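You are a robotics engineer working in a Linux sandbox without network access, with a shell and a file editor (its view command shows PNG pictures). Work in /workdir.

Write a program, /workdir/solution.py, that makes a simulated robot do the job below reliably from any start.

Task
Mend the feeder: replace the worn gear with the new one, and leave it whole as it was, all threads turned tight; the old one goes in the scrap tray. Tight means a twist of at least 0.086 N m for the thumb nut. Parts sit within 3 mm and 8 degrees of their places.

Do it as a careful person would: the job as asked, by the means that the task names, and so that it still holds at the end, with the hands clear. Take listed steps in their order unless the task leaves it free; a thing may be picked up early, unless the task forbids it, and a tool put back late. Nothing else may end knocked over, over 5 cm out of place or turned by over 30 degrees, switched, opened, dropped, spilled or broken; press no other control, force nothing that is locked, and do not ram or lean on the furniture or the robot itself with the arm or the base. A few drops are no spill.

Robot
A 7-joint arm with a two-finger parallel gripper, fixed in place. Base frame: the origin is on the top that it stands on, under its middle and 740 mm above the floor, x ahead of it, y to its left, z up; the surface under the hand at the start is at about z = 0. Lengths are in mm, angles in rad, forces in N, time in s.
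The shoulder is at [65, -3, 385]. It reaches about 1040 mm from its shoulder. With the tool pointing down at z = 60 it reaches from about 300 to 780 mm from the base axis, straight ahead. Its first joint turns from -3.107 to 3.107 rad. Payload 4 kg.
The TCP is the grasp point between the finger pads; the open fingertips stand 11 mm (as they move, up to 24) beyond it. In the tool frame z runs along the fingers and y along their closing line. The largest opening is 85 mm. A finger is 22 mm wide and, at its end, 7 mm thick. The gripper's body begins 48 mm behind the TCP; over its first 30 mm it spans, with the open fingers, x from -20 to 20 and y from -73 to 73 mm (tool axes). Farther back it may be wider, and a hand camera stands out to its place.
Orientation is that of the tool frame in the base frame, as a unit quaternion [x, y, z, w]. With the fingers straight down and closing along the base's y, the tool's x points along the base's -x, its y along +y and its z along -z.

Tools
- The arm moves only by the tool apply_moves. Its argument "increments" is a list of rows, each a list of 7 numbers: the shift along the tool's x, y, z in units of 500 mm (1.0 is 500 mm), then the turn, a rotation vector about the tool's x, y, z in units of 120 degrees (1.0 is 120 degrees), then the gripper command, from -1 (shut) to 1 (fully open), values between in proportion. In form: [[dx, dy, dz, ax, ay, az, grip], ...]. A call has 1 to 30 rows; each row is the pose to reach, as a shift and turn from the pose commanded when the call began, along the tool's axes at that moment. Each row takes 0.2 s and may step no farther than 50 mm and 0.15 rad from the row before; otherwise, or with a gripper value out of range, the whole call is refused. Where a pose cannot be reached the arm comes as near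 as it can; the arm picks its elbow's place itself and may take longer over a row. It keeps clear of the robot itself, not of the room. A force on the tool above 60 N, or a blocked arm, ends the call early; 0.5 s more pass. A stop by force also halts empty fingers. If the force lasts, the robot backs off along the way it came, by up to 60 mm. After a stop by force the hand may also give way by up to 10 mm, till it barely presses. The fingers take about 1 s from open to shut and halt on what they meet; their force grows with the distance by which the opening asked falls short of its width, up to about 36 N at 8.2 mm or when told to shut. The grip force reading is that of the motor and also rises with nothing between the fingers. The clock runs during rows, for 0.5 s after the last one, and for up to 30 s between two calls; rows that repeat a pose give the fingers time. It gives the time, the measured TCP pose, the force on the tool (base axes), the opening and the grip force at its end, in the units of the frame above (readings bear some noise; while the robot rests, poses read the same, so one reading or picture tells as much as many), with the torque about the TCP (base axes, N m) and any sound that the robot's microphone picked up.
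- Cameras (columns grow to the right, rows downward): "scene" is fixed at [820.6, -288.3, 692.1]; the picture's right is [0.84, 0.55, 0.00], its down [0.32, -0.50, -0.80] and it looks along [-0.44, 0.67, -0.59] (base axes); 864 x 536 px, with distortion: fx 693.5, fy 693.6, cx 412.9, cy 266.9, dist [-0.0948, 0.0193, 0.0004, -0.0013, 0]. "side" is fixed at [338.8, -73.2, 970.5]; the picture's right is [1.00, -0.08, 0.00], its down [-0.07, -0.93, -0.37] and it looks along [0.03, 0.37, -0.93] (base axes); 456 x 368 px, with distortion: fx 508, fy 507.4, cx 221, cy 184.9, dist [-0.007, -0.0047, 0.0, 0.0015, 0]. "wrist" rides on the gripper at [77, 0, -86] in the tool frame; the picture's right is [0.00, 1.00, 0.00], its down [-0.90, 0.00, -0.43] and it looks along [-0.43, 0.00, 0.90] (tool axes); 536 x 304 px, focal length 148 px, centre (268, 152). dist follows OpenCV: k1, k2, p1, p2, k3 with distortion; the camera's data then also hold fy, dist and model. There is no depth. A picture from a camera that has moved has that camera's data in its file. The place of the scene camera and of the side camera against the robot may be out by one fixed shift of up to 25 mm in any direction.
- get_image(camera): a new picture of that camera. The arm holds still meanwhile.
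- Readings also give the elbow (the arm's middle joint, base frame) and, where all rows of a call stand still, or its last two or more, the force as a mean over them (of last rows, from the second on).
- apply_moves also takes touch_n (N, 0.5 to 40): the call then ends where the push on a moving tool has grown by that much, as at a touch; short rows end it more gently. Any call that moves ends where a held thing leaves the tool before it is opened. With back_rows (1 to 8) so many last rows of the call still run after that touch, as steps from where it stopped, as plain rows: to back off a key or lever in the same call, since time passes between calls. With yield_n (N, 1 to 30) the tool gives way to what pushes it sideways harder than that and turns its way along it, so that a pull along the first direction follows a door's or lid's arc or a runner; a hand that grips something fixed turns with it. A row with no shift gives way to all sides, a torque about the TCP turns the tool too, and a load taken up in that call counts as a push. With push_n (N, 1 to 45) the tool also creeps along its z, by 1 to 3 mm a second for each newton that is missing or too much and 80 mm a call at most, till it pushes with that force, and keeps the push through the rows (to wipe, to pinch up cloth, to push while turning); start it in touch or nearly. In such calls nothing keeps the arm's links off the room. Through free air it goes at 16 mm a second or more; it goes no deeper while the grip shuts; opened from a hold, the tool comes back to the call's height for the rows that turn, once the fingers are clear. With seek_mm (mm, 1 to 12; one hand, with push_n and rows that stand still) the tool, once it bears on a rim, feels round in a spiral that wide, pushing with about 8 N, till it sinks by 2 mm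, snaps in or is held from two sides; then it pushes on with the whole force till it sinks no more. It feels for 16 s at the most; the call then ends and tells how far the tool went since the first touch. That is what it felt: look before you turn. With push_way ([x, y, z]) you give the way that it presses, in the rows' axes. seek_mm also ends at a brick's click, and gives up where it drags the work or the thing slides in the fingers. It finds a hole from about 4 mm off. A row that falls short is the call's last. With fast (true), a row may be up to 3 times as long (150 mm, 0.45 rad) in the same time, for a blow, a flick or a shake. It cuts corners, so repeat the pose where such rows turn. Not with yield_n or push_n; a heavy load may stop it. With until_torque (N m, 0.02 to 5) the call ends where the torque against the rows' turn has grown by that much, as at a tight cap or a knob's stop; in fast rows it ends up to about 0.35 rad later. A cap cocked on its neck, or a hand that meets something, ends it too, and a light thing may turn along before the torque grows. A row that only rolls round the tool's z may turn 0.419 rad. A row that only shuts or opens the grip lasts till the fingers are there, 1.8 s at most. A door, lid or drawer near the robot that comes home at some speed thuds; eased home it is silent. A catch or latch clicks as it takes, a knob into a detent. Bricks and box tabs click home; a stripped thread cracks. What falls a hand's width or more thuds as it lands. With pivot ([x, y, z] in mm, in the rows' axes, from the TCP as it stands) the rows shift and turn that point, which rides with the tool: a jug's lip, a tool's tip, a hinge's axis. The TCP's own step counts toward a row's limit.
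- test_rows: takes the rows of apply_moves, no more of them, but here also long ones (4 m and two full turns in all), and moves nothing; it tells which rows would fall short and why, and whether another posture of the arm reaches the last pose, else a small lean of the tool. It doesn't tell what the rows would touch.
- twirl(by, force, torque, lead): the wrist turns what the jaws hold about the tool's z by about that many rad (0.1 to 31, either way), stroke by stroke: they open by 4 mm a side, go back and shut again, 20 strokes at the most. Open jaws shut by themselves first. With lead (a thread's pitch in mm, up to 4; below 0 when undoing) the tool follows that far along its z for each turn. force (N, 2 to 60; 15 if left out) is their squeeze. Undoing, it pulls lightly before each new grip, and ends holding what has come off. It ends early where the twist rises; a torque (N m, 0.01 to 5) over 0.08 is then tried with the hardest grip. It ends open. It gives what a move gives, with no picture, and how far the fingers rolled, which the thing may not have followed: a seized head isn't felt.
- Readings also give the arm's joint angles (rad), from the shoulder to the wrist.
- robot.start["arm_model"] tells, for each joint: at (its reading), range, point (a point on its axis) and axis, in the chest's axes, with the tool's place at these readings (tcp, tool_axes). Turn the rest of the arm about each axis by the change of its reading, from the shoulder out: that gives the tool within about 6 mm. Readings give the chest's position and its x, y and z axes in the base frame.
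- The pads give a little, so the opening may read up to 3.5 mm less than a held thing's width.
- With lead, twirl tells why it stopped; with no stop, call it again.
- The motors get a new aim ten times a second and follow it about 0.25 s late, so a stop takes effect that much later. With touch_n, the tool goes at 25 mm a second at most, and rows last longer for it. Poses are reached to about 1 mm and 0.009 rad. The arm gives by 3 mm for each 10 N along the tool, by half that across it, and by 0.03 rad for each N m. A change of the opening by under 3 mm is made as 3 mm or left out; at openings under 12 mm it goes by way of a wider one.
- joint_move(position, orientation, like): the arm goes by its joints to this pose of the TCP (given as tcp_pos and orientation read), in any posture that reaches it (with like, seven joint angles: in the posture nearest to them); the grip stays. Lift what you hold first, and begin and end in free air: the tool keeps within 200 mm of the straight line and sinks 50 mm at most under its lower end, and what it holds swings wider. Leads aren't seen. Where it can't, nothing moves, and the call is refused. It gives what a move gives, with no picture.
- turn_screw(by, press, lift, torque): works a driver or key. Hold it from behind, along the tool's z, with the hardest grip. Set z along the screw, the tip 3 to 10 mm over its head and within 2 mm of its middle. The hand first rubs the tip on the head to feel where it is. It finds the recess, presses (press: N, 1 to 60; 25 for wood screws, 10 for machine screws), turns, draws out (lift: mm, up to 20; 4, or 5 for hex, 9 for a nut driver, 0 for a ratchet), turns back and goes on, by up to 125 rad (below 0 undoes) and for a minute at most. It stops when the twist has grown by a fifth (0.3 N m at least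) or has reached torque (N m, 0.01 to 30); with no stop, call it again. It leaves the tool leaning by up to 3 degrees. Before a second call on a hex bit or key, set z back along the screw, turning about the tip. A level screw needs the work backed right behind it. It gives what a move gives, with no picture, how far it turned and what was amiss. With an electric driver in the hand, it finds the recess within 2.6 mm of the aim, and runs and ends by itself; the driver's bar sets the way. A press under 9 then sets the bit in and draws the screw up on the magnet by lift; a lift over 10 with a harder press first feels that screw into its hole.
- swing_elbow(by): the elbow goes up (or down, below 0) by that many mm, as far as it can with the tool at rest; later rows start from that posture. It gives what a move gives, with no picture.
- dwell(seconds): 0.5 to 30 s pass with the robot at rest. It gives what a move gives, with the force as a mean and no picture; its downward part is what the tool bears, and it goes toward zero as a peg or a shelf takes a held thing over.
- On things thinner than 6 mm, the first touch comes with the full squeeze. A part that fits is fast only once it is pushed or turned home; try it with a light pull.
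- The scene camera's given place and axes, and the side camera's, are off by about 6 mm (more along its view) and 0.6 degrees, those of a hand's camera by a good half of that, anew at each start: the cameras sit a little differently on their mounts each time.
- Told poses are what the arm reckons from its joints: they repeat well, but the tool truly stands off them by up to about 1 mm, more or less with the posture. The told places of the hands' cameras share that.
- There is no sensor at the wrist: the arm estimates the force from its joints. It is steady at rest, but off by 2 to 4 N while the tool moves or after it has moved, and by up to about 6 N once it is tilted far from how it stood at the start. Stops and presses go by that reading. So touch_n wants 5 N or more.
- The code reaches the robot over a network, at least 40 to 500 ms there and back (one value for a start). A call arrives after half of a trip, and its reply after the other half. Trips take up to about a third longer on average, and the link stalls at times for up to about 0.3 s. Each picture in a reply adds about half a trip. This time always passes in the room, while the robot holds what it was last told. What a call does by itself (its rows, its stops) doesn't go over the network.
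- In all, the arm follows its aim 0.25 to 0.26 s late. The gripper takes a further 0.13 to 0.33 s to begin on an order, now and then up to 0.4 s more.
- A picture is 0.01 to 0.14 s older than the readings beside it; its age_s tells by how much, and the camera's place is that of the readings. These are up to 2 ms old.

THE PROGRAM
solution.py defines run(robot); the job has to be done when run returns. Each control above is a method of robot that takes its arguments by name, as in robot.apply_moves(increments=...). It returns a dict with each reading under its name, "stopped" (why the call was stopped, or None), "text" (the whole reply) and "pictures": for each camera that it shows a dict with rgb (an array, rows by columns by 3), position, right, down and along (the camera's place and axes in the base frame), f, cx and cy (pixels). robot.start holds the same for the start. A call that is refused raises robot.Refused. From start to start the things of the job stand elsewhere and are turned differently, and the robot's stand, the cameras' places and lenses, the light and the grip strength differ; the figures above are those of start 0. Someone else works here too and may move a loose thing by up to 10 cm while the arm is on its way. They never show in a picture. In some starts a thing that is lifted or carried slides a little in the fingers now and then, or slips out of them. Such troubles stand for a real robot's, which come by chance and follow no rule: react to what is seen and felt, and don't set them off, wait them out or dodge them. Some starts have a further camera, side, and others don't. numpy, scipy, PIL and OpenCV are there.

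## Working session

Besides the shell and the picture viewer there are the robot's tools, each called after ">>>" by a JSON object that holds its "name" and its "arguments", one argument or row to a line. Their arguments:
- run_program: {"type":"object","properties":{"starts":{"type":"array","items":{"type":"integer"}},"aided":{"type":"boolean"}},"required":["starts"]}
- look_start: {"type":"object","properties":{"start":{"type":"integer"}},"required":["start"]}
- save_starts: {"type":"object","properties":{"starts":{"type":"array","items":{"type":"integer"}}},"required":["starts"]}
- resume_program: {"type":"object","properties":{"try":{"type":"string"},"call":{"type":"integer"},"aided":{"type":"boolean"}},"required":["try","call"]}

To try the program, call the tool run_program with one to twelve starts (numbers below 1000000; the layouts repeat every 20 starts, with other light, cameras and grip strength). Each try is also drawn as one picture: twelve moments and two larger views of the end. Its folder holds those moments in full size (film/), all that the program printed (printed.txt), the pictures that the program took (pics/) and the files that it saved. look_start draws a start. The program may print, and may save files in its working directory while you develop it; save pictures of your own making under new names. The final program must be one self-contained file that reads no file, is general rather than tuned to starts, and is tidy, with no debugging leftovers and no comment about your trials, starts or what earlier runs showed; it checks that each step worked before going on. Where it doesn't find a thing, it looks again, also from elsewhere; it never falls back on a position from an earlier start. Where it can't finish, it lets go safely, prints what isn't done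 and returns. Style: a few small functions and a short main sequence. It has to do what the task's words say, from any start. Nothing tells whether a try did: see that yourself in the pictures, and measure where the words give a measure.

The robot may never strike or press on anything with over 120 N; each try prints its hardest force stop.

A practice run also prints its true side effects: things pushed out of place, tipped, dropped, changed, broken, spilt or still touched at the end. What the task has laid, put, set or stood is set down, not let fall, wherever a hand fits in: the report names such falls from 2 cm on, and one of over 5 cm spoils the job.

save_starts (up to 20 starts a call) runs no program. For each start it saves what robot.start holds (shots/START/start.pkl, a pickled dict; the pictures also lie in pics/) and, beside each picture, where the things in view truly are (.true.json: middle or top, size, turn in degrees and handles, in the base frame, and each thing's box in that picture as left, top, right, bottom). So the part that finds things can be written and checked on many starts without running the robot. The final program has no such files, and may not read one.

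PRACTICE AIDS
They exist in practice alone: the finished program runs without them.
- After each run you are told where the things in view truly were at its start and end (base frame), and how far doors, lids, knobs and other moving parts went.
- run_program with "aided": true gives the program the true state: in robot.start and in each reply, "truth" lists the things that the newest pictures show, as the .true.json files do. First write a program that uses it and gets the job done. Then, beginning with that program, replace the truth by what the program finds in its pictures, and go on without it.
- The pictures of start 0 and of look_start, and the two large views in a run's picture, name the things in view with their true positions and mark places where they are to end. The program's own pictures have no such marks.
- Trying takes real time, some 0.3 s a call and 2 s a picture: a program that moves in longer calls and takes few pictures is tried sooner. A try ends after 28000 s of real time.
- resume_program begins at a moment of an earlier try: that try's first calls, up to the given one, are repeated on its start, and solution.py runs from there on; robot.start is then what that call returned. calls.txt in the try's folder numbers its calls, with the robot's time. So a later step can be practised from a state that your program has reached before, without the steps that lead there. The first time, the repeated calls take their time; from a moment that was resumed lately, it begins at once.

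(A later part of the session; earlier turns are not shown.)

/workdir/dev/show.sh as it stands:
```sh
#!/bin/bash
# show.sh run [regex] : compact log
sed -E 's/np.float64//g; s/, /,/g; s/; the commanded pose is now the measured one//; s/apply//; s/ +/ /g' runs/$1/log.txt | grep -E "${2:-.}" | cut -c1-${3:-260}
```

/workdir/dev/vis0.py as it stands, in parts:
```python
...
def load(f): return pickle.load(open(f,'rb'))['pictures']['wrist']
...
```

>>> {"name": "run_program", "arguments": {
  "starts": [40,41,44,45,47,49,52,54,55,57,58],
  "aided": true
}}

```text
start 40: the program ran to its end; ended at 1105 s after 196 calls; force stops 0; side effects: none; picture: runs/033_start40/film.png
truly, at the start (base frame, mm): new gear middle [573.0, 242.0, 8.0], turned 66.0 degrees; cooling fan middle [460.0, 300.0, 81.0], turned 0.0 degrees; thumb nut middle [476.0, 315.0, 98.0], turned 0.0 degrees; thumb nut middle [445.0, 284.0, 98.0], turned 0.0 degrees; scrap tray top [625.0, 380.0, 4.0], turned 165.0 degrees
truly, at the end (base frame, mm): new gear middle [460.0, 300.0, 59.0], turned 3.0 degrees; cooling fan middle [460.0, 300.0, 80.0], turned 0.0 degrees; thumb nut middle [476.0, 315.0, 98.0], turned -165.0 degrees; thumb nut middle [445.0, 284.0, 98.0], turned 172.0 degrees; worn gear middle [625.0, 380.0, 12.0], turned 75.0 degrees; scrap tray top [625.0, 380.0, 4.0], turned 165.0 degrees; scrap tray middle [625.0, 380.0, 13.0], turned 165.0 degrees; leaflet middle [252.0, 514.0, 133.0], turned -6.0 degrees
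The feeder is mended.

start 41: the program ran to its end; ended at 1114 s after 199 calls; force stops 0; side effects: none; picture: runs/033_start41/film.png
truly, at the start (base frame, mm): new gear middle [428.0, 386.0, 8.0], turned 64.0 degrees; cooling fan middle [410.0, 300.0, 81.0], turned 0.0 degrees; thumb nut middle [426.0, 315.0, 98.0], turned 0.0 degrees; thumb nut middle [395.0, 284.0, 98.0], turned 0.0 degrees; scrap tray top [522.0, 399.0, 4.0], turned -162.0 degrees
truly, at the end (base frame, mm): new gear middle [410.0, 300.0, 59.0], turned -10.0 degrees; cooling fan middle [410.0, 300.0, 80.0], turned 1.0 degrees; thumb nut middle [426.0, 315.0, 98.0], turned 173.0 degrees; thumb nut middle [395.0, 284.0, 98.0], turned 23.0 degrees; worn gear middle [522.0, 398.0, 12.0], turned 0.0 degrees; scrap tray top [522.0, 399.0, 4.0], turned -162.0 degrees; scrap tray middle [522.0, 399.0, 13.0], turned -162.0 degrees; leaflet middle [310.0, 579.0, 133.0], turned 0.0 degrees
The feeder is mended.

start 44: the program ran to its end; ended at 1078 s after 199 calls; force stops 0; side effects: none; picture: runs/033_start44/film.png
truly, at the start (base frame, mm): new gear middle [654.0, 258.0, 8.0], turned 81.0 degrees; cooling fan middle [510.0, 300.0, 81.0], turned 0.0 degrees; thumb nut middle [526.0, 315.0, 98.0], turned 0.0 degrees; thumb nut middle [495.0, 284.0, 98.0], turned 0.0 degrees; scrap tray top [651.0, 393.0, 4.0], turned 122.0 degrees; leaflet middle [330.0, 554.0, 133.0], turned 3.0 degrees
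truly, at the end (base frame, mm): new gear middle [510.0, 300.0, 59.0], turned 0.0 degrees; cooling fan middle [511.0, 300.0, 80.0], turned 0.0 degrees; thumb nut middle [526.0, 315.0, 98.0], turned -162.0 degrees; thumb nut middle [495.0, 284.0, 98.0], turned 177.0 degrees; worn gear middle [643.0, 387.0, 12.0], turned 15.0 degrees; scrap tray top [652.0, 393.0, 4.0], turned 122.0 degrees; scrap tray middle [652.0, 393.0, 13.0], turned 122.0 degrees; leaflet middle [330.0, 554.0, 133.0], turned 3.0 degrees
The feeder is mended.

start 45: the program ran to its end; ended at 1154 s after 216 calls; force stops 0; side effects: none; picture: runs/033_start45/film.png
truly, at the start (base frame, mm): new gear middle [734.0, 272.0, 8.0], turned 114.0 degrees; cooling fan middle [460.0, 250.0, 81.0], turned 0.0 degrees; thumb nut middle [476.0, 265.0, 98.0], turned 0.0 degrees; thumb nut middle [444.0, 234.0, 98.0], turned 0.0 degrees; scrap tray top [523.0, 141.0, 4.0], turned 107.0 degrees; leaflet middle [471.0, 472.0, 133.0], turned 13.0 degrees; scrap tray middle [523.0, 141.0, 13.0], turned 107.0 degrees
truly, at the end (base frame, mm): new gear middle [460.0, 250.0, 59.0], turned 94.0 degrees; cooling fan middle [460.0, 250.0, 80.0], turned 0.0 degrees; thumb nut middle [475.0, 266.0, 98.0], turned -120.0 degrees; thumb nut middle [444.0, 234.0, 98.0], turned -58.0 degrees; worn gear middle [524.0, 140.0, 12.0], turned 15.0 degrees; scrap tray top [523.0, 141.0, 4.0], turned 107.0 degrees; scrap tray middle [523.0, 141.0, 13.0], turned 107.0 degrees; leaflet middle [471.0, 472.0, 133.0], turned 13.0 degrees
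Again: the fan has moved.
The feeder is mended.

start 47: the program ran to its end; ended at 1073 s after 199 calls; force stops 0; side effects: none; picture: runs/033_start47/film.png
truly, at the start (base frame, mm): new gear middle [603.0, 181.0, 8.0], turned -64.0 degrees; cooling fan middle [510.0, 250.0, 81.0], turned 0.0 degrees; thumb nut middle [526.0, 265.0, 98.0], turned 0.0 degrees; thumb nut middle [495.0, 234.0, 98.0], turned 0.0 degrees; scrap tray top [662.0, 346.0, 4.0], turned 82.0 degrees
truly, at the end (base frame, mm): new gear middle [510.0, 250.0, 59.0], turned -35.0 degrees; cooling fan middle [510.0, 250.0, 80.0], turned -1.0 degrees; thumb nut middle [526.0, 265.0, 98.0], turned 178.0 degrees; thumb nut middle [495.0, 234.0, 98.0], turned -179.0 degrees; worn gear middle [662.0, 346.0, 12.0], turned 0.0 degrees; scrap tray top [662.0, 346.0, 4.0], turned 82.0 degrees; scrap tray middle [662.0, 346.0, 13.0], turned 82.0 degrees; leaflet middle [339.0, 475.0, 133.0], turned 7.0 degrees
The feeder is mended.

start 49: the program ran to its end; ended at 1067 s after 200 calls; force stops 0; side effects: none; picture: runs/033_start49/film.png
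truly, at the start (base frame, mm): new gear middle [608.0, -213.0, 8.0], turned -75.0 degrees; cooling fan middle [537.0, -184.0, 81.0], turned -45.0 degrees; thumb nut middle [559.0, -184.0, 98.0], turned -45.0 degrees; thumb nut middle [516.0, -184.0, 98.0], turned -45.0 degrees; scrap tray top [746.0, -244.0, 4.0], turned -45.0 degrees; leaflet middle [549.0, 116.0, 133.0], turned -36.0 degrees; scrap tray middle [746.0, -244.0, 13.0], turned -45.0 degrees
truly, at the end (base frame, mm): new gear middle [538.0, -184.0, 59.0], turned -90.0 degrees; cooling fan middle [538.0, -184.0, 80.0], turned -45.0 degrees; thumb nut middle [559.0, -184.0, 98.0], turned 129.0 degrees; thumb nut middle [516.0, -184.0, 98.0], turned 78.0 degrees; worn gear middle [733.0, -239.0, 12.0], turned -45.0 degrees; scrap tray top [746.0, -244.0, 4.0], turned -45.0 degrees; scrap tray middle [746.0, -244.0, 13.0], turned -45.0 degrees; leaflet middle [549.0, 116.0, 133.0], turned -36.0 degrees
The feeder is mended.

start 52: the program ran to its end; ended at 1252 s after 277 calls; force stops 0; side effects: none; picture: runs/033_start52/film.png
truly, at the start (base frame, mm): new gear middle [573.0, -263.0, 8.0], turned -4.0 degrees; cooling fan middle [502.0, -78.0, 81.0], turned -45.0 degrees; thumb nut middle [524.0, -78.0, 98.0], turned -45.0 degrees; thumb nut middle [480.0, -78.0, 98.0], turned -45.0 degrees; scrap tray top [711.0, -138.0, 4.0], turned -45.0 degrees; leaflet middle [570.0, 151.0, 133.0], turned -29.0 degrees; scrap tray middle [711.0, -138.0, 13.0], turned -45.0 degrees
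truly, at the end (base frame, mm): new gear middle [502.0, -77.0, 59.0], turned 0.0 degrees; cooling fan middle [502.0, -78.0, 80.0], turned -44.0 degrees; thumb nut middle [524.0, -78.0, 98.0], turned 136.0 degrees; thumb nut middle [480.0, -78.0, 98.0], turned 112.0 degrees; worn gear middle [711.0, -137.0, 12.0], turned -45.0 degrees; scrap tray top [711.0, -138.0, 4.0], turned -45.0 degrees; leaflet middle [570.0, 151.0, 133.0], turned -29.0 degrees; scrap tray middle [711.0, -138.0, 13.0], turned -45.0 degrees
Again: the second nut is not in the fingers.
The feeder is mended.

start 54: the program ran to its end; ended at 1134 s after 225 calls; force stops 0; side effects: none; picture: runs/033_start54/film.png
truly, at the start (base frame, mm): new gear middle [207.0, 248.0, 8.0], turned -166.0 degrees; cooling fan middle [310.0, 250.0, 81.0], turned 0.0 degrees; thumb nut middle [326.0, 265.0, 98.0], turned 0.0 degrees; thumb nut middle [295.0, 234.0, 98.0], turned 0.0 degrees; scrap tray top [500.0, 355.0, 4.0], turned 0.0 degrees; scrap tray middle [500.0, 355.0, 13.0], turned 0.0 degrees
truly, at the end (base frame, mm): new gear middle [310.0, 250.0, 59.0], turned 30.0 degrees; cooling fan middle [310.0, 250.0, 80.0], turned 0.0 degrees; thumb nut middle [326.0, 265.0, 98.0], turned 49.0 degrees; thumb nut middle [295.0, 234.0, 98.0], turned 120.0 degrees; worn gear middle [501.0, 355.0, 12.0], turned 0.0 degrees; scrap tray top [500.0, 355.0, 4.0], turned 0.0 degrees; scrap tray middle [500.0, 355.0, 13.0], turned 0.0 degrees; leaflet middle [227.0, 525.0, 133.0], turned 1.0 degrees
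Again: the first nut has moved.
The feeder is mended.

start 55: the program ran to its end; ended at 1137 s after 199 calls; force stops 0; side effects: none; picture: runs/033_start55/film.png
truly, at the start (base frame, mm): new gear middle [492.0, 353.0, 8.0], turned 31.0 degrees; cooling fan middle [460.0, 250.0, 81.0], turned 0.0 degrees; thumb nut middle [476.0, 265.0, 98.0], turned 0.0 degrees; thumb nut middle [445.0, 234.0, 98.0], turned 0.0 degrees; worn gear middle [460.0, 250.0, 59.0], turned 0.0 degrees; scrap tray top [650.0, 355.0, 4.0], turned 0.0 degrees; scrap tray middle [650.0, 355.0, 13.0], turned 0.0 degrees
truly, at the end (base frame, mm): new gear middle [460.0, 250.0, 59.0], turned 77.0 degrees; cooling fan middle [460.0, 249.0, 80.0], turned 0.0 degrees; thumb nut middle [476.0, 265.0, 98.0], turned -170.0 degrees; thumb nut middle [445.0, 234.0, 98.0], turned 40.0 degrees; worn gear middle [651.0, 354.0, 12.0], turned 0.0 degrees; scrap tray top [650.0, 355.0, 4.0], turned 0.0 degrees; leaflet middle [342.0, 511.0, 133.0], turned -4.0 degrees; scrap tray middle [650.0, 355.0, 13.0], turned 0.0 degrees
The feeder is mended.

start 57: the program ran to its end; ended at 1109 s after 200 calls; force stops 0; side effects: none; picture: runs/033_start57/film.png
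truly, at the start (base frame, mm): new gear middle [450.0, 170.0, 8.0], turned 135.0 degrees; cooling fan middle [360.0, 200.0, 81.0], turned 0.0 degrees; thumb nut middle [376.0, 215.0, 98.0], turned 0.0 degrees; thumb nut middle [344.0, 184.0, 98.0], turned 0.0 degrees; scrap tray top [550.0, 305.0, 4.0], turned 0.0 degrees; leaflet middle [244.0, 395.0, 133.0], turned 10.0 degrees; scrap tray middle [550.0, 305.0, 13.0], turned 0.0 degrees
truly, at the end (base frame, mm): new gear middle [360.0, 200.0, 59.0], turned 149.0 degrees; cooling fan middle [360.0, 199.0, 80.0], turned 0.0 degrees; thumb nut middle [376.0, 216.0, 98.0], turned -109.0 degrees; thumb nut middle [345.0, 185.0, 98.0], turned 117.0 degrees; worn gear middle [551.0, 304.0, 12.0], turned 0.0 degrees; scrap tray top [550.0, 305.0, 4.0], turned 0.0 degrees; leaflet middle [244.0, 395.0, 133.0], turned 10.0 degrees; scrap tray middle [550.0, 305.0, 13.0], turned 0.0 degrees
The feeder is mended.

start 58: the program ran to its end; ended at 1139 s after 202 calls; force stops 0; side effects: none; picture: runs/033_start58/film.png
truly, at the start (base frame, mm): new gear middle [291.0, 343.0, 8.0], turned -121.0 degrees; cooling fan middle [460.0, 300.0, 81.0], turned 0.0 degrees; thumb nut middle [476.0, 315.0, 98.0], turned 0.0 degrees; thumb nut middle [445.0, 284.0, 98.0], turned 0.0 degrees; scrap tray top [441.0, 194.0, 4.0], turned 174.0 degrees; leaflet middle [360.0, 503.0, 133.0], turned -1.0 degrees
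truly, at the end (base frame, mm): new gear middle [460.0, 300.0, 59.0], turned -122.0 degrees; cooling fan middle [460.0, 300.0, 80.0], turned 0.0 degrees; thumb nut middle [476.0, 315.0, 98.0], turned -170.0 degrees; thumb nut middle [445.0, 284.0, 98.0], turned -47.0 degrees; worn gear middle [442.0, 193.0, 12.0], turned 0.0 degrees; scrap tray top [441.0, 194.0, 4.0], turned 174.0 degrees; scrap tray middle [441.0, 194.0, 13.0], turned 174.0 degrees; leaflet middle [360.0, 503.0, 133.0], turned -1.0 degrees
The feeder is mended.
```

```bash
cd /workdir && python3 dev/sum.py runs/033_start*; dev/show.sh 033_start52 'left the tool|AGAIN|pose|MORE' 250 | head -30; dev/show.sh 033_start44 'twirl' 330 | tail -8
```

```text
40:  |new=0.4>0.3(-0.3) |fan=-0.2>-0.3(-0.8) |fir=-0.2>-0.2 T37.4 |sec=-0.3>-0.3 T37.9 T0.6 T0.4
41:  |new=0.3>0.3(-0.5) |fan=19.9>-0.1(-1.2) |fir=0.3>0.3 T37.9 |sec=-0.2>-0.3 T37.6 T0.5 T0.5
44:  |new=21.0>3.8(-0.3) |fan=0.4>0.3(-0.7) |fir=0.1>0.1 T37.2 |sec=-0.4>-0.4 T37.4 T0.0 T0.2
45:  |new=15.2>-0.5(0.1) |fan <<fan has moved>> |fan[-67,-26]q-0.30t90 |fan |fan=0.2>0.1(-0.5) |fir=0.0>0.0 T37.4 |sec=4.2>-0.4 T37.6 T0.1 T0.5
47:  |new=-0.1>-0.1(0.1) |fan=0.4>0.4(-0.8) |fir=0.0>0.0 T37.4 |sec=0.0>0.0 T37.4 T0.2 T0.0
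49:  |new=1.3>1.2(0.0) |fan=-0.3>-0.3(-0.3) |fir=-0.6>-0.6 T37.4 |sec=-0.6>-0.6 T38.2 T0.0 T0.5
52:  SLIP <<second nut is not >> |sec |new=0.0>0.0(-0.3) |fan=0.3>0.3(-0.7) |fir=0.0>0.0 T37.6 |sec(-3.8) |sec(-4.0) TUMBLE |sec[9,28]q0.33t90 TUMBLE |sec(0.0)=-0.6>-0.6 T38.0 T0.0 T0.0
54:  |new=-0.2>-0.3(0.0) |fan=-0.2>-0.2(-0.6) |fir <<first nut has moved>> |fir |fir(0.0)=-0.4>-0.4 T37.3 |sec=-0.2>-0.2 T37.8 T0.7 T0.0
55:  |new=-0.2>-0.2(0.3) c0.6 |fan=20.5>0.6(-0.4) |fir=0.0>0.0 T36.9 |sec=-0.4>-0.4 T38.0 T0.6 T0.0
57:  |new=0.0>0.0(0.2) |fan=-0.2>-0.3(-0.7) |fir=-0.4>-0.4 T37.1 |sec=-0.8>-0.8 T38.2 T5.1 T0.0
58:  |new=0.4>0.3(-0.1) |fan=19.6>-0.7(-0.6) |fir=-0.2>-0.2 T37.9 |sec=-0.2>-0.2 T37.4 T0.9 T0.4
 41 14 set_down<put_by<remove t275 p[439.0,-185.9,27.3] y-8.4 tl[ 0. -0.] F[0.0,-0.1,1.9] Tz0.01 w17.2/33 j3 -0.0 j7 0.3 {'touch_n': 6.0} STOP stopped in row 13: the force on the tool changed by as much as was asked; the commanded pose now lies on th
 58 7 travel<set_down<put_by t496 p[387.7,-129.1,51.1] y-53.7 tl[ 0.2 -0.2] F[1.1,-0.8,2.9] Tz0.02 w0.0/26 j3 0.1 j7 -0.2 STOP stopped in row 7: the held thing left the tool
 # AGAIN the second nut is not in the fingers
 # pose second nut [83,37] 0.456 [ 361.42 -109.09 0. ] 0.0 0.0 1.33
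 MORE {'out of reach,approached as far as the arm can': 'row 1'}
 80 14 set_down<put_by<remove t538 p[526.5,-200.6,31.0] y-29.8 tl[-0.1 0.1] F[0.5,0.9,3.0] Tz-0.02 w40.0/33 j3 0.3 j7 0.3 {'touch_n': 6.0} STOP stopped in row 10: the force on the tool changed by as much as was asked; the commanded pose now lies on t
 95 14 set_down<scrap t566 p[711.5,-137.5,35.2] y-44.9 tl[ 0.1 -0.3] F[0.8,-1.4,1.7] Tz-0.01 w11.5/34 j3 0.4 j7 -0.3 {'touch_n': 6.0} STOP stopped in row 13: the force on the tool changed by as much as was asked; the commanded pose now lies on the ro
 # pose new gear [60,25] 0.466 [ 572.55 -262.84 0. ] 0.0 0.0 0.791
112 6 fit_on<mount t598 p[501.9,-77.6,82.3] y-45.0 tl[0. 0.1] F[0.5,-1.3,3.6] Tz0.12 w11.5/33 j3 0.3 j7 -0.2 {'touch_n': 6.0} STOP stopped in row 6: the force on the tool changed by as much as was asked; the commanded pose now lies on the row's line,
118 11 press_top<push_home<mount t609 p[501.5,-77.2,89.8] y-45.0 tl[0. 0.1] F[-0.3,0.3,3.9] Tz0.01 w9.6/0 j3 0.3 j7 -0.2 {'touch_n': 6.0} STOP stopped in row 9: the force on the tool changed by as much as was asked; the commanded pose now lies on the
 # pose fan [75,22,18] 0.334 [ 526.5 -200.27 0. ] 0.0 0.995 1.149
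136 24 fit_on<mount t640 p[501.7,-77.4,96.3] y-44.9 tl[0.4 0.1] F[0.6,-0.7,4.7] Tz0.05 w40.4/32 j3 0.3 j7 -0.2 {'touch_n': 6.0} STOP stopped in row 24: the force on the tool changed by as much as was asked; the commanded pose now lies on the row's li
142 10 press_top<push_home<mount t651 p[501.9,-78.2,114.4] y-45.0 tl[ 0.1 -0. ] F[0.7,-0.2,3.8] Tz0.04 w30.0/0 j3 0.3 j7 -0.2 {'touch_n': 6.0} STOP stopped in row 9: the force on the tool changed by as much as was asked; the commanded pose now lies o
 # pose first nut [79,39] 0.482 [ 439.39 -186.28 0. ] 0.0 0.0 1.158
160 13 fit_on<mount t682 p[523.6,-77.5,124.2] y-8.1 tl[-0. -0.2] F[0.5,0.0,2.8] Tz-0.05 w17.2/33 j3 0.2 j7 0.2 {'touch_n': 6.0} STOP stopped in row 13: the force on the tool changed by as much as was asked; the commanded pose now lies on the row's li
 # pose second nut [72,37] 0.452 [ 361.89 -109.51 0. ] 0.0 0.0 1.068
 MORE {'out of reach,approached as far as the arm can': 'row 1'}
178 11 press_top<close_in<fetch t884 p[362.1,-109.7,34.3] y105.1 tl[-0. 0.2] F[0.8,0.5,2.4] Tz0.04 w12.8/0 j3 -0.0 j7 1.8 {'touch_n': 6.0} STOP stopped in row 11: the force on the tool changed by as much as was asked; the commanded pose now lies on t
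189 14 set_down<put_by<fetch t904 p[526.2,-248.9,25.5] y104.7 tl[-0.2 -0. ] F[0.1,0.7,3.8] Tz0.07 w18.0/32 j3 -0.2 j7 2.1 {'touch_n': 6.0} STOP stopped in row 12: the force on the tool changed by as much as was asked; the commanded pose now lies on t
 # pose second nut [73,35] 0.415 [ 525.75 -248.28 0. ] 0.0 0.0 1.151
200 11 press_top<close_in<fetch t920 p[526.1,-247.5,34.1] y105.1 tl[0.1 0.1] F[0.9,-0.8,3.3] Tz0.07 w12.8/0 j3 -0.2 j7 2.0 {'touch_n': 6.0} STOP stopped in row 11: the force on the tool changed by as much as was asked; the commanded pose now lies on 
212 14 tumble<fetch<mount t946 p[511.0,-241.4,26.2] y-25.4 tl[ 44. -20.6] F[0.5,-0.2,2.7] Tz-0.16 w18.0/33 j3 -0.4 j7 0.6 {'touch_n': 6.0} STOP stopped in row 12: the force on the tool changed by as much as was asked; the commanded pose now lies on t
 # pose second nut [9,28] 0.334 [ 523.25 -246.81 0. ] 1.571 5.934 -0.0
229 14 tumble<fetch<mount t977 p[508.8,-239.3,23.9] y-25.1 tl[ 44.1 -20.7] F[0.1,0.3,2.9] Tz-0.21 w18.0/33 j3 -0.4 j7 0.6 {'touch_n': 6.0} STOP stopped in row 13: the force on the tool changed by as much as was asked; the commanded pose now lies on t
 # pose second nut [80,39] 0.48 [ 521.05 -245.34 0. ] 0.0 0.0 1.195
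241 11 press_top<close_in<fetch t996 p[521.1,-245.7,38.2] y-29.9 tl[0. 0.1] F[0.0,-0.2,2.6] Tz0.04 w12.8/0 j3 0.4 j7 0.4 {'touch_n': 6.0} STOP stopped in row 10: the force on the tool changed by as much as was asked; the commanded pose now lies on th
250 13 fit_on<mount t1015 p[479.6,-77.7,123.6] y-9.1 tl[ 0.1 -0. ] F[-0.2,-0.6,2.5] Tz0.1 w18.0/33 j3 0.3 j7 0.4 {'touch_n': 6.0} STOP stopped in row 13: the force on the tool changed by as much as was asked; the commanded pose now lies on the row's 
155 twirl0 twirl<screw_down<mount t709 p[525.6,315.3,121.8] y-159.5 tl[0.1 0.6] F[-2.7,0.3,-0.4] Tz-0.23 w27.6/0 j3 0.7 j7 -2.8 {'by': 31,'lead': 0.7,'torque': 0.18} {'fingers rolled': 15.882,'strokes': 6} 
156 twirl0 twirl<screw_down<mount t782 p[525.0,315.1,120.4] y-159.7 tl[0.8 0.1] F[-0.9,-0.1,0.0] Tz0.04 w27.6/0 j3 0.7 j7 -2.9 {'by': 31,'lead': 0.7,'torque': 0.18} {'fingers rolled': 15.708,'strokes': 6} 
157 twirl0 twirl<screw_down<mount t821 p[525.2,315.0,119.6] y-79.8 tl[0.7 0.3] F[-1.2,-0.7,1.4] Tz-0.04 w26.8/0 j3 0.4 j7 -1.7 {'by': 31,'lead': 0.7,'torque': 0.18} {'fingers rolled': 5.603,'strokes': 4} STOP the twist at the wrist rose to the torque asked for
175 twirl0 twirl<screw_down<mount t912 p[494.9,284.6,123.0] y-170.0 tl[-0.1 -0.1] F[-1.8,-0.6,0.8] Tz-0.16 w26.4/0 j3 0.8 j7 -2.9 {'by': 31,'lead': 0.7,'torque': 0.18} {'fingers rolled': 16.057,'strokes': 6} 
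176 twirl0 twirl<screw_down<mount t984 p[494.9,284.5,122.2] y-170.4 tl[-0. 0.3] F[-1.4,-0.2,1.4] Tz0.0 w26.4/0 j3 0.8 j7 -2.9 {'by': 31,'lead': 0.7,'torque': 0.18} {'fingers rolled': 15.708,'strokes': 6} 
177 twirl0 twirl<screw_down<mount t1024 p[494.7,285.1,121.5] y-108.6 tl[0.1 0.4] F[-1.1,-0.4,-0.9] Tz-0.16 w26.8/0 j3 0.5 j7 -2.0 {'by': 31,'lead': 0.7,'torque': 0.18} {'fingers rolled': 5.62,'strokes': 4} STOP the twist at the wrist rose to the torque asked for
186 twirl0 twirl<screw_down<tighten t1050 p[525.4,315.7,118.7] y19.3 tl[-0.2 -0. ] F[-1.0,0.5,2.6] Tz0.04 w27.9/0 j3 -0.0 j7 -0.3 {'by': 31,'lead': 0.7,'torque': 0.18} {'fingers rolled': 0.035,'strokes': 2} STOP the twist at the wrist rose to the torque asked for
193 twirl0 twirl<screw_down<tighten t1071 p[494.9,284.7,119.0] y15.3 tl[-0.2 0.1] F[-2.1,0.7,0.9] Tz-0.11 w27.2/0 j3 -0.0 j7 -0.3 {'by': 31,'lead': 0.7,'torque': 0.18} {'fingers rolled': 0.227,'strokes': 2} STOP the twist at the wrist rose to the torque asked for
```

View /workdir/runs/033_start52/film.png

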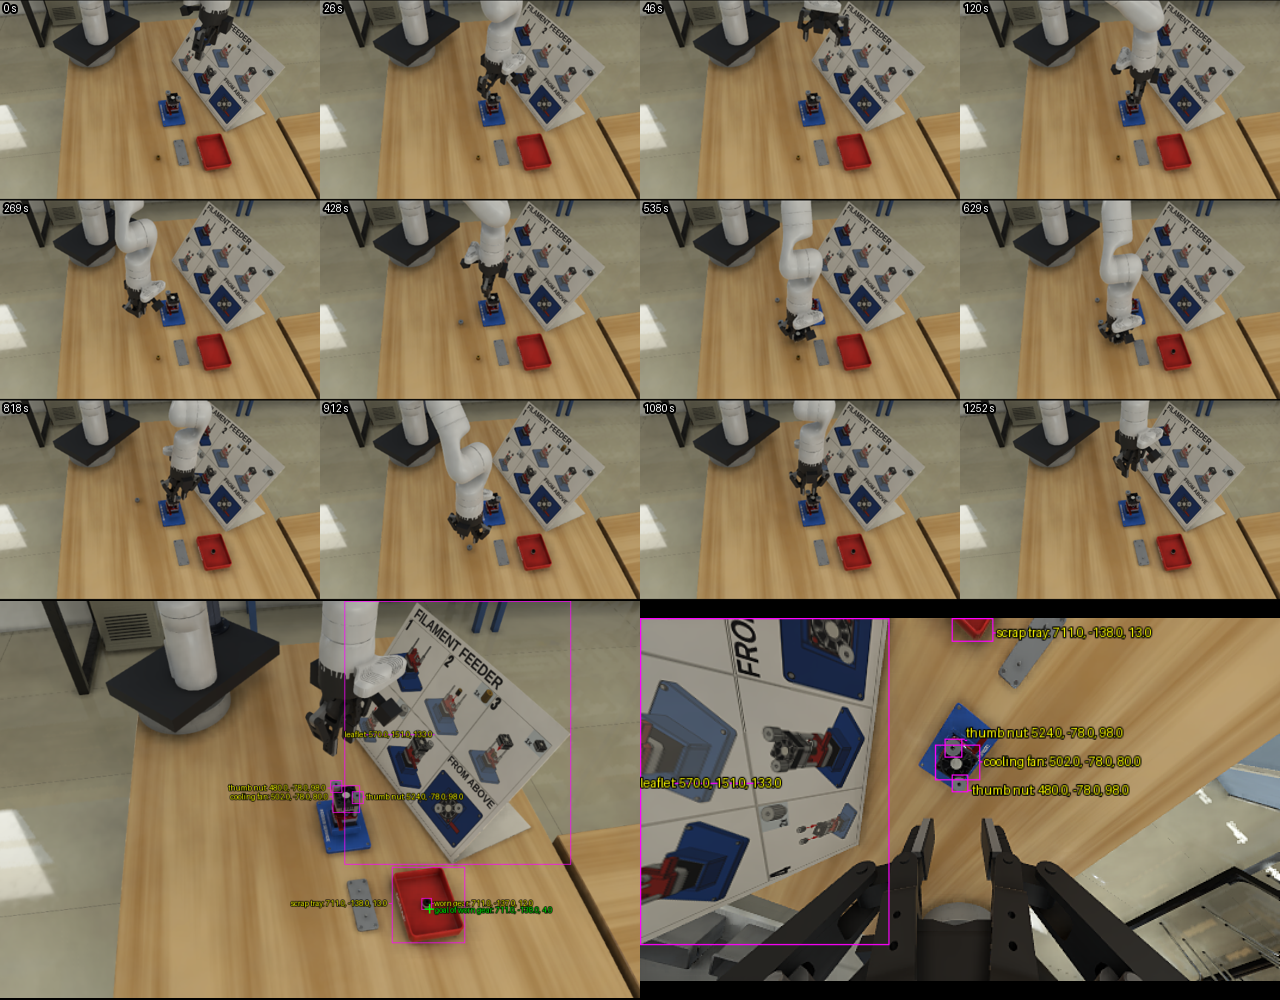

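```bash
cd /workdir && dev/show.sh 033_start57 'twirl|thum' 300 | tail -28; python3 - <<'EOF'
import pickle,glob
for f in sorted(glob.glob('runs/033_start57/v0*.pkl'))[-8:]:
    P=pickle.load(open(f,'rb')); print(f[-8:],P['who'],[(t['name'],t['centre'],t['yaw'],t['tilt']) for t in P['truth'] if t['name'] in('thumb nut','cooling fan')])
EOF
```

```text
 39 v012 put_by<remove ('new',450,170,8,135,0) ('cool',360,200,81,0,0) ('thum',422,92,59,-169,0) ('thum',344,184,98,0,0) ('worn',360,200,59,0,0) ('scra',550,305,13,0,0)
 49 twirl0 twirl<unscrew<take_off t343 p[344.8,184.1,120.4] y-102.7 tl[-0.6 0.4] F[-0.3,1.5,0.0] Tz0.03 w27.2/0 j3 -1.0 j7 2.8 {'by': -31,'lead': -0.7} {'fingers rolled': -16.581,'strokes': 6} 
 50 twirl0 twirl<unscrew<take_off t411 p[344.7,184.5,121.8] y-102.7 tl[-0.3 -0.1] F[-0.7,0.6,0.0] Tz0.08 w26.4/0 j3 -1.0 j7 2.8 {'by': -31,'lead': -0.7} {'fingers rolled': -12.566,'strokes': 5} 
 51 twirl0 twirl<unscrew<take_off t462 p[344.9,185.2,128.0] y-102.8 tl[-0.1 -0.5] F[-0.7,0.7,-0.1] Tz-0.07 w17.2/33 j3 -1.0 j7 2.8 {'by': -31,'lead': -0.7} {'fingers rolled': -9.425,'strokes': 4} STOP it has come off its thread and is still held
 58 v013 put_by<remove ('new',450,170,8,135,0) ('cool',360,200,81,0,0) ('thum',423,92,7,-169,0) ('thum',486,128,59,-170,1) ('worn',360,200,59,0,0) ('scra',550,305,13,0,0)
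 71 v014 put_by<remove ('new',450,170,8,135,0) ('cool',403,23,64,0,1) ('thum',423,92,7,-169,0) ('thum',486,128,7,-155,0) ('worn',360,200,59,0,0) ('scra',550,305,13,0,0)
 84 v015 look_down<look_closely<locate_tray ('new',450,170,8,135,0) ('cool',402,24,11,30,0) ('thum',423,92,7,-169,0) ('thum',486,128,7,-155,0) ('worn',476,316,144,0,0) ('scra',550,305,13,0,0)
 93 v016 look_down<look_closely<scrap ('new',450,170,8,135,0) ('cool',402,24,11,30,0) ('thum',423,92,7,-169,0) ('thum',486,128,7,-155,0) ('worn',551,304,12,0,0) ('scra',550,305,13,0,0)
 95 v017 look_down<look_closely<inspect ('new',450,170,8,135,0) ('cool',402,24,11,30,0) ('thum',423,92,7,-169,0) ('thum',486,128,7,-155,0) ('scra',550,305,13,0,0)
 98 v018 close_in<fetch<mount ('new',450,170,8,135,0) ('cool',402,24,11,30,0) ('thum',423,92,7,-169,0) ('thum',486,128,7,-155,0) ('worn',551,304,12,0,0) ('scra',550,305,13,0,0)
117 v019 look_down<look_closely<on_seat ('new',360,200,59,149,0) ('cool',402,24,11,30,0) ('thum',423,92,7,-169,0) ('thum',486,128,7,-155,0) ('worn',551,304,12,0,0) ('scra',550,305,13,0,0)
120 v020 look_down<look_closely<inspect ('new',360,200,59,149,0) ('cool',402,24,11,30,0) ('thum',423,92,7,-169,0) ('thum',486,128,7,-155,0) ('scra',550,305,13,0,0)
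123 v021 close_in<fetch<mount ('new',360,200,59,149,0) ('cool',402,24,11,30,0) ('thum',423,92,7,-169,0) ('thum',486,128,7,-155,0) ('scra',550,305,13,0,0)
141 v022 look_down<look_closely<on_seat ('new',360,200,59,149,0) ('cool',360,199,81,0,0) ('thum',423,92,7,-169,0) ('thum',486,128,7,-155,0) ('worn',551,304,12,0,0) ('scra',550,305,13,0,0)
143 v023 look_down<look_closely<inspect ('new',360,200,59,149,0) ('cool',360,199,81,0,0) ('thum',423,92,7,-169,0) ('thum',486,128,7,-155,0) ('worn',551,304,12,0,0) ('scra',550,305,13,0,0)
146 v024 close_in<fetch<mount ('new',360,200,59,149,0) ('cool',360,199,81,0,0) ('thum',423,92,7,-169,0) ('thum',486,128,7,-155,0) ('worn',551,304,12,0,0) ('scra',550,305,13,0,0)
154 twirl0 twirl<screw_down<mount t702 p[375.5,215.3,122.6] y169.4 tl[0.4 0.2] F[-1.1,-0.5,0.2] Tz-0.04 w28.1/0 j3 0.9 j7 -3.0 {'by': 31,'lead': 0.7,'torque': 0.18} {'fingers rolled': 16.406,'strokes': 6} 
155 twirl0 twirl<screw_down<mount t773 p[376.0,215.3,121.0] y179.2 tl[ 0.6 -0.1] F[-1.1,0.4,0.1] Tz0.09 w28.1/0 j3 0.8 j7 -2.8 {'by': 31,'lead': 0.7,'torque': 0.18} {'fingers rolled': 15.533,'strokes': 6} 
156 twirl0 twirl<screw_down<mount t812 p[375.4,215.2,120.4] y-79.7 tl[0.8 0.1] F[0.0,1.2,0.6] Tz-0.03 w27.5/0 j3 0.4 j7 -1.4 {'by': 31,'lead': 0.7,'torque': 0.18} {'fingers rolled': 5.184,'strokes': 4} STOP the twist at the wrist rose to the torque asked for
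161 v025 look_down<look_closely<on_seat ('new',360,200,59,149,0) ('cool',360,199,81,0,0) ('thum',376,216,98,-73,0) ('thum',486,128,7,-155,0) ('worn',551,304,12,0,0) ('scra',550,305,13,0,0)
163 v026 look_down<look_closely<inspect ('new',360,200,59,149,0) ('cool',360,199,81,0,0) ('thum',376,216,98,-73,0) ('thum',486,128,7,-155,0) ('scra',550,305,13,0,0)
166 v027 close_in<fetch<mount ('new',360,200,59,149,0) ('cool',360,199,81,0,0) ('thum',376,216,98,-73,0) ('thum',486,128,7,-155,0) ('scra',550,305,13,0,0)
174 twirl0 twirl<screw_down<mount t905 p[345.2,184.2,121.6] y168.2 tl[-0.2 0.5] F[-0.5,-0.2,1.0] Tz0.0 w27.2/0 j3 0.9 j7 -2.8 {'by': 31,'lead': 0.7,'torque': 0.18} {'fingers rolled': 16.406,'strokes': 6} 
175 twirl0 twirl<screw_down<mount t976 p[344.9,184.0,118.9] y167.7 tl[0.2 0.7] F[-0.8,0.5,0.7] Tz0.09 w26.4/0 j3 0.8 j7 -2.8 {'by': 31,'lead': 0.7,'torque': 0.18} {'fingers rolled': 15.708,'strokes': 6} 
176 twirl0 twirl<screw_down<mount t1018 p[344.9,184.4,117.6] y-151.0 tl[0.8 0.6] F[-1.2,0.3,-0.4] Tz-0.04 w26.4/0 j3 0.7 j7 -2.2 {'by': 31,'lead': 0.7,'torque': 0.18} {'fingers rolled': 6.109,'strokes': 4} STOP the twist at the wrist rose to the torque asked for
182 v028 look_down<look_closely<on_seat ('new',360,200,59,149,0) ('cool',360,199,80,0,0) ('thum',375,215,98,-73,0) ('thum',345,184,98,122,0) ('worn',551,304,12,0,0) ('scra',550,305,13,0,0)
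187 twirl0 twirl<screw_down<tighten t1082 p[375.4,215.2,118.9] y84.5 tl[ 0.2 -0.4] F[-1.1,0.2,1.0] Tz-0.03 w27.5/0 j3 -0.2 j7 0.5 {'by': 31,'lead': 0.7,'torque': 0.18} {'fingers rolled': 5.096,'strokes': 5} STOP the twist at the wrist rose to the torque asked for
194 twirl0 twirl<screw_down<tighten t1103 p[344.5,184.4,119.1] y24.3 tl[-0.1 -0.2] F[0.2,-0.2,0.8] Tz0.11 w26.4/0 j3 0.0 j7 -0.1 {'by': 31,'lead': 0.7,'torque': 0.18} {'fingers rolled': 0.035,'strokes': 2} STOP the twist at the wrist rose to the torque asked for
v021.pkl close_in<fetch<mount [('cooling fan', [402.0, 24.0, 11.0], 30.0, 0), ('thumb nut', [423.0, 92.0, 7.0], -169.0, 0), ('thumb nut', [486.0, 128.0, 7.0], -155.0, 0)]
v022.pkl look_down<look_closely<on_seat [('cooling fan', [360.0, 199.0, 81.0], 0.0, 0), ('thumb nut', [423.0, 92.0, 7.0], -169.0, 0), ('thumb nut', [486.0, 128.0, 7.0], -155.0, 0)]
v023.pkl look_down<look_closely<inspect [('cooling fan', [360.0, 199.0, 81.0], 0.0, 0), ('thumb nut', [423.0, 92.0, 7.0], -169.0, 0), ('thumb nut', [486.0, 128.0, 7.0], -155.0, 0)]
v024.pkl close_in<fetch<mount [('cooling fan', [360.0, 199.0, 81.0], 0.0, 0), ('thumb nut', [423.0, 92.0, 7.0], -169.0, 0), ('thumb nut', [486.0, 128.0, 7.0], -155.0, 0)]
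v025.pkl look_down<look_closely<on_seat [('cooling fan', [360.0, 199.0, 81.0], 0.0, 0), ('thumb nut', [376.0, 216.0, 98.0], -73.0, 0), ('thumb nut', [486.0, 128.0, 7.0], -155.0, 0)]
v026.pkl look_down<look_closely<inspect [('cooling fan', [360.0, 199.0, 81.0], 0.0, 0), ('thumb nut', [376.0, 216.0, 98.0], -73.0, 0), ('thumb nut', [486.0, 128.0, 7.0], -155.0, 0)]
v027.pkl close_in<fetch<mount [('cooling fan', [360.0, 199.0, 81.0], 0.0, 0), ('thumb nut', [376.0, 216.0, 98.0], -73.0, 0), ('thumb nut', [486.0, 128.0, 7.0], -155.0, 0)]
v028.pkl look_down<look_closely<on_seat [('cooling fan', [360.0, 199.0, 80.0], 0.0, 0), ('thumb nut', [375.0, 215.0, 98.0], -73.0, 0), ('thumb nut', [345.0, 184.0, 98.0], 122.0, 0)]
```

```bash
cd /workdir && grep -il crack runs/*/log.txt runs/*/calls.txt 2>/dev/null | head; echo "slips:"; grep -l "left the tool" runs/0{1[5-9],2[0-8],33}_*/log.txt | wc -l; ls -d runs/0{1[5-9],2[0-8],33}_* | wc -l; grep -h "# fit \[" runs/0{25,29,30,33}_*/log.txt | sed -E 's/.*\] ([0-9.]+) \[.*/\1/' | sort -n | tr '\n' ' '; echo; grep -n "note(" dev/main.py | cut -c1-110; awk 'length>120{c++}END{print c" long lines"}' dev/main.py; head -20 runs/033_start52/calls.txt | cut -c1-200; grep -h "MORE" runs/033*/log.txt | sed -E 's/[0-9.]+//g' | sort | uniq -c
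```

```text
slips:
8
44
0.442 0.489 0.5 0.503 0.506 0.508 0.512 0.513 0.52 0.52 0.522 0.527 0.527 0.53 0.541 0.545 0.547 0.549 0.551 0.557 0.557 0.558 0.558 0.559 0.562 0.567 0.574 0.576 0.576 0.584 0.584 0.588 0.594 0.606 0.615 0.627 0.641 0.648 0.751 0.756 0.823 
38:def note(*a):
228:    note('covers', part.name, share)
269:    note('pose', part.name, [round(float(100 * s)) for s in scores.values()], quality, place, tilt, yaw, c
327:    note('fit', best, scatter, [len(e[0]) for e in edges], np.array([v.hits(h, NUT_SEAT) - best[6:8] for v
403:        note('spot', roomy, self.xy[np.unravel_index(cost.argmin(), cost.shape)], cost.min())
556:            note(pose, arrived, self.reply['joint angles'], self.reply['elbow'])
746:    note('push', part.name, excess)
762:        note('close', part.name, place, contrast)
892:    note('fit', part.name, arm.pos[2] - home)
895:    note('fit2', part.name, arm.pos[2] - home)
914:    note('tight', rolled, arm.stopped)
970:            note('AGAIN', trouble)
18 long lines
1 1.8 s apply_moves
2 10.3 s joint_move
3 10.7 s get_image
4 12.3 s apply_moves
5 12.7 s get_image
6 17.3 s apply_moves
7 18.8 s apply_moves
8 19.1 s get_image
9 20.5 s apply_moves
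10 20.9 s get_image
11 25.6 s apply_moves
12 25.9 s get_image
13 27.3 s apply_moves
14 27.6 s get_image
15 32.3 s apply_moves
16 32.6 s get_image
17 34.1 s apply_moves
18 34.4 s get_image
19 36.3 s apply_moves
20 39.0 s apply_moves
     15       MORE {'out of reach, approached as far as the arm can': 'row '}
```

```bash
cd /workdir && grep -h -B1 "MORE" runs/033*/log.txt | grep -v MORE | grep -v '^--' | sed -E 's/np.float64//g' | cut -c1-170
```

```text
 78 swing0 raise_elbow<travel<reach_for t523 p[296.0, 350.7, 150.1] y119.7 tl[-0.4 -0.2] F[-0.3, 1.0, -0.6] Tz-0.05 w18.0/0 j3 -0.1 j7 1.0 {'by': 300}  
171 swing0 raise_elbow<travel<fit_on t872 p[359.1, 186.2, 149.8] y120.3 tl[-0.1  0.3] F[-0.2, 1.5, 0.2] Tz-0.07 w18.0/30 j3 -0.4 j7 1.1 {'by': 300}  
131 swing0 raise_elbow<travel<look_down t636 p[408.5, 71.4, 149.6] y100.9 tl[ 0.  -0.2] F[-0.2, 0.1, -1.5] Tz-0.1 w62.4/0 j3 -0.2 j7 1.3 {'by': 300}  
161 swing0 raise_elbow<travel<close_in t688 p[359.6, 209.1, 109.7] y-60.3 tl[0.1 0.1] F[-1.8, 0.3, -0.3] Tz-0.06 w57.6/0 j3 0.3 j7 -1.2 {'by': 300}  
 69 swing0 raise_elbow<travel<reach_for t514 p[375.9, -184.7, 149.9] y101.8 tl[0.2 0. ] F[0.3, -0.9, -0.2] Tz0.06 w58.0/0 j3 -0.3 j7 2.0 {'by': 300}  
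172 swing0 raise_elbow<travel<close_in t875 p[389.5, -180.8, 109.7] y111.0 tl[0.2 0. ] F[0.7, -0.5, 1.4] Tz0.0 w29.5/0 j3 -0.2 j7 2.1 {'by': 300}  
 26 swing0 raise_elbow<travel<reach_for t41 p[258.9, 270.0, 300.4] y-21.2 tl[ 0.1 -0.1] F[0.8, -0.7, -0.3] Tz0.09 w85.1/0 j3 -0.5 j7 -1.5 {'by': 300}  
103 swing0 raise_elbow<travel<fit_on t572 p[206.7, 246.9, 150.1] y164.9 tl[0.  0.2] F[0.5, 3.0, -0.8] Tz0.11 w12.4/36 j3 -0.4 j7 1.3 {'by': 300}  
119 swing0 raise_elbow<travel<look_down t603 p[272.1, 316.4, 150.0] y-59.9 tl[0.1 0.1] F[1.4, 0.9, 0.1] Tz0.06 w17.2/0 j3 0.3 j7 -1.7 {'by': 300}  
157 swing0 raise_elbow<travel<look_down t663 p[425.7, 88.4, 110.0] y112.2 tl[-0.2 -0. ] F[1.8, 0.7, -1.2] Tz0.06 w38.9/0 j3 -0.2 j7 1.4 {'by': 300}  
186 swing0 raise_elbow<travel<look_down t878 p[358.2, 189.9, 150.1] y129.2 tl[ 0.3 -0.1] F[2.1, 0.8, 0.4] Tz-0.05 w29.7/0 j3 -0.4 j7 1.2 {'by': 300}  
208 swing0 raise_elbow<travel<reach_for t1087 p[358.2, 189.8, 150.0] y128.7 tl[0.  0.1] F[0.5, 2.8, -0.7] Tz0.03 w29.2/0 j3 -0.4 j7 1.2 {'by': 300}  
171 swing0 raise_elbow<travel<fit_on t889 p[396.7, 142.5, 149.9] y120.0 tl[0.1 0.1] F[0.8, 0.7, -0.7] Tz0.04 w17.5/33 j3 -0.1 j7 1.6 {'by': 300}  
 26 swing0 raise_elbow<travel<reach_for t40 p[313.1, 227.9, 299.6] y-31.0 tl[-0.1  0. ] F[0.4, 0.7, 0.4] Tz-0.08 w85.2/0 j3 -0.5 j7 -1.4 {'by': 300}  
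183 swing0 raise_elbow<travel<reach_for t1032 p[396.8, 131.9, 150.1] y118.0 tl[0.  0.3] F[-2.1, 0.2, 1.6] Tz0.12 w29.2/0 j3 -0.4 j7 1.3 {'by': 300}  
```

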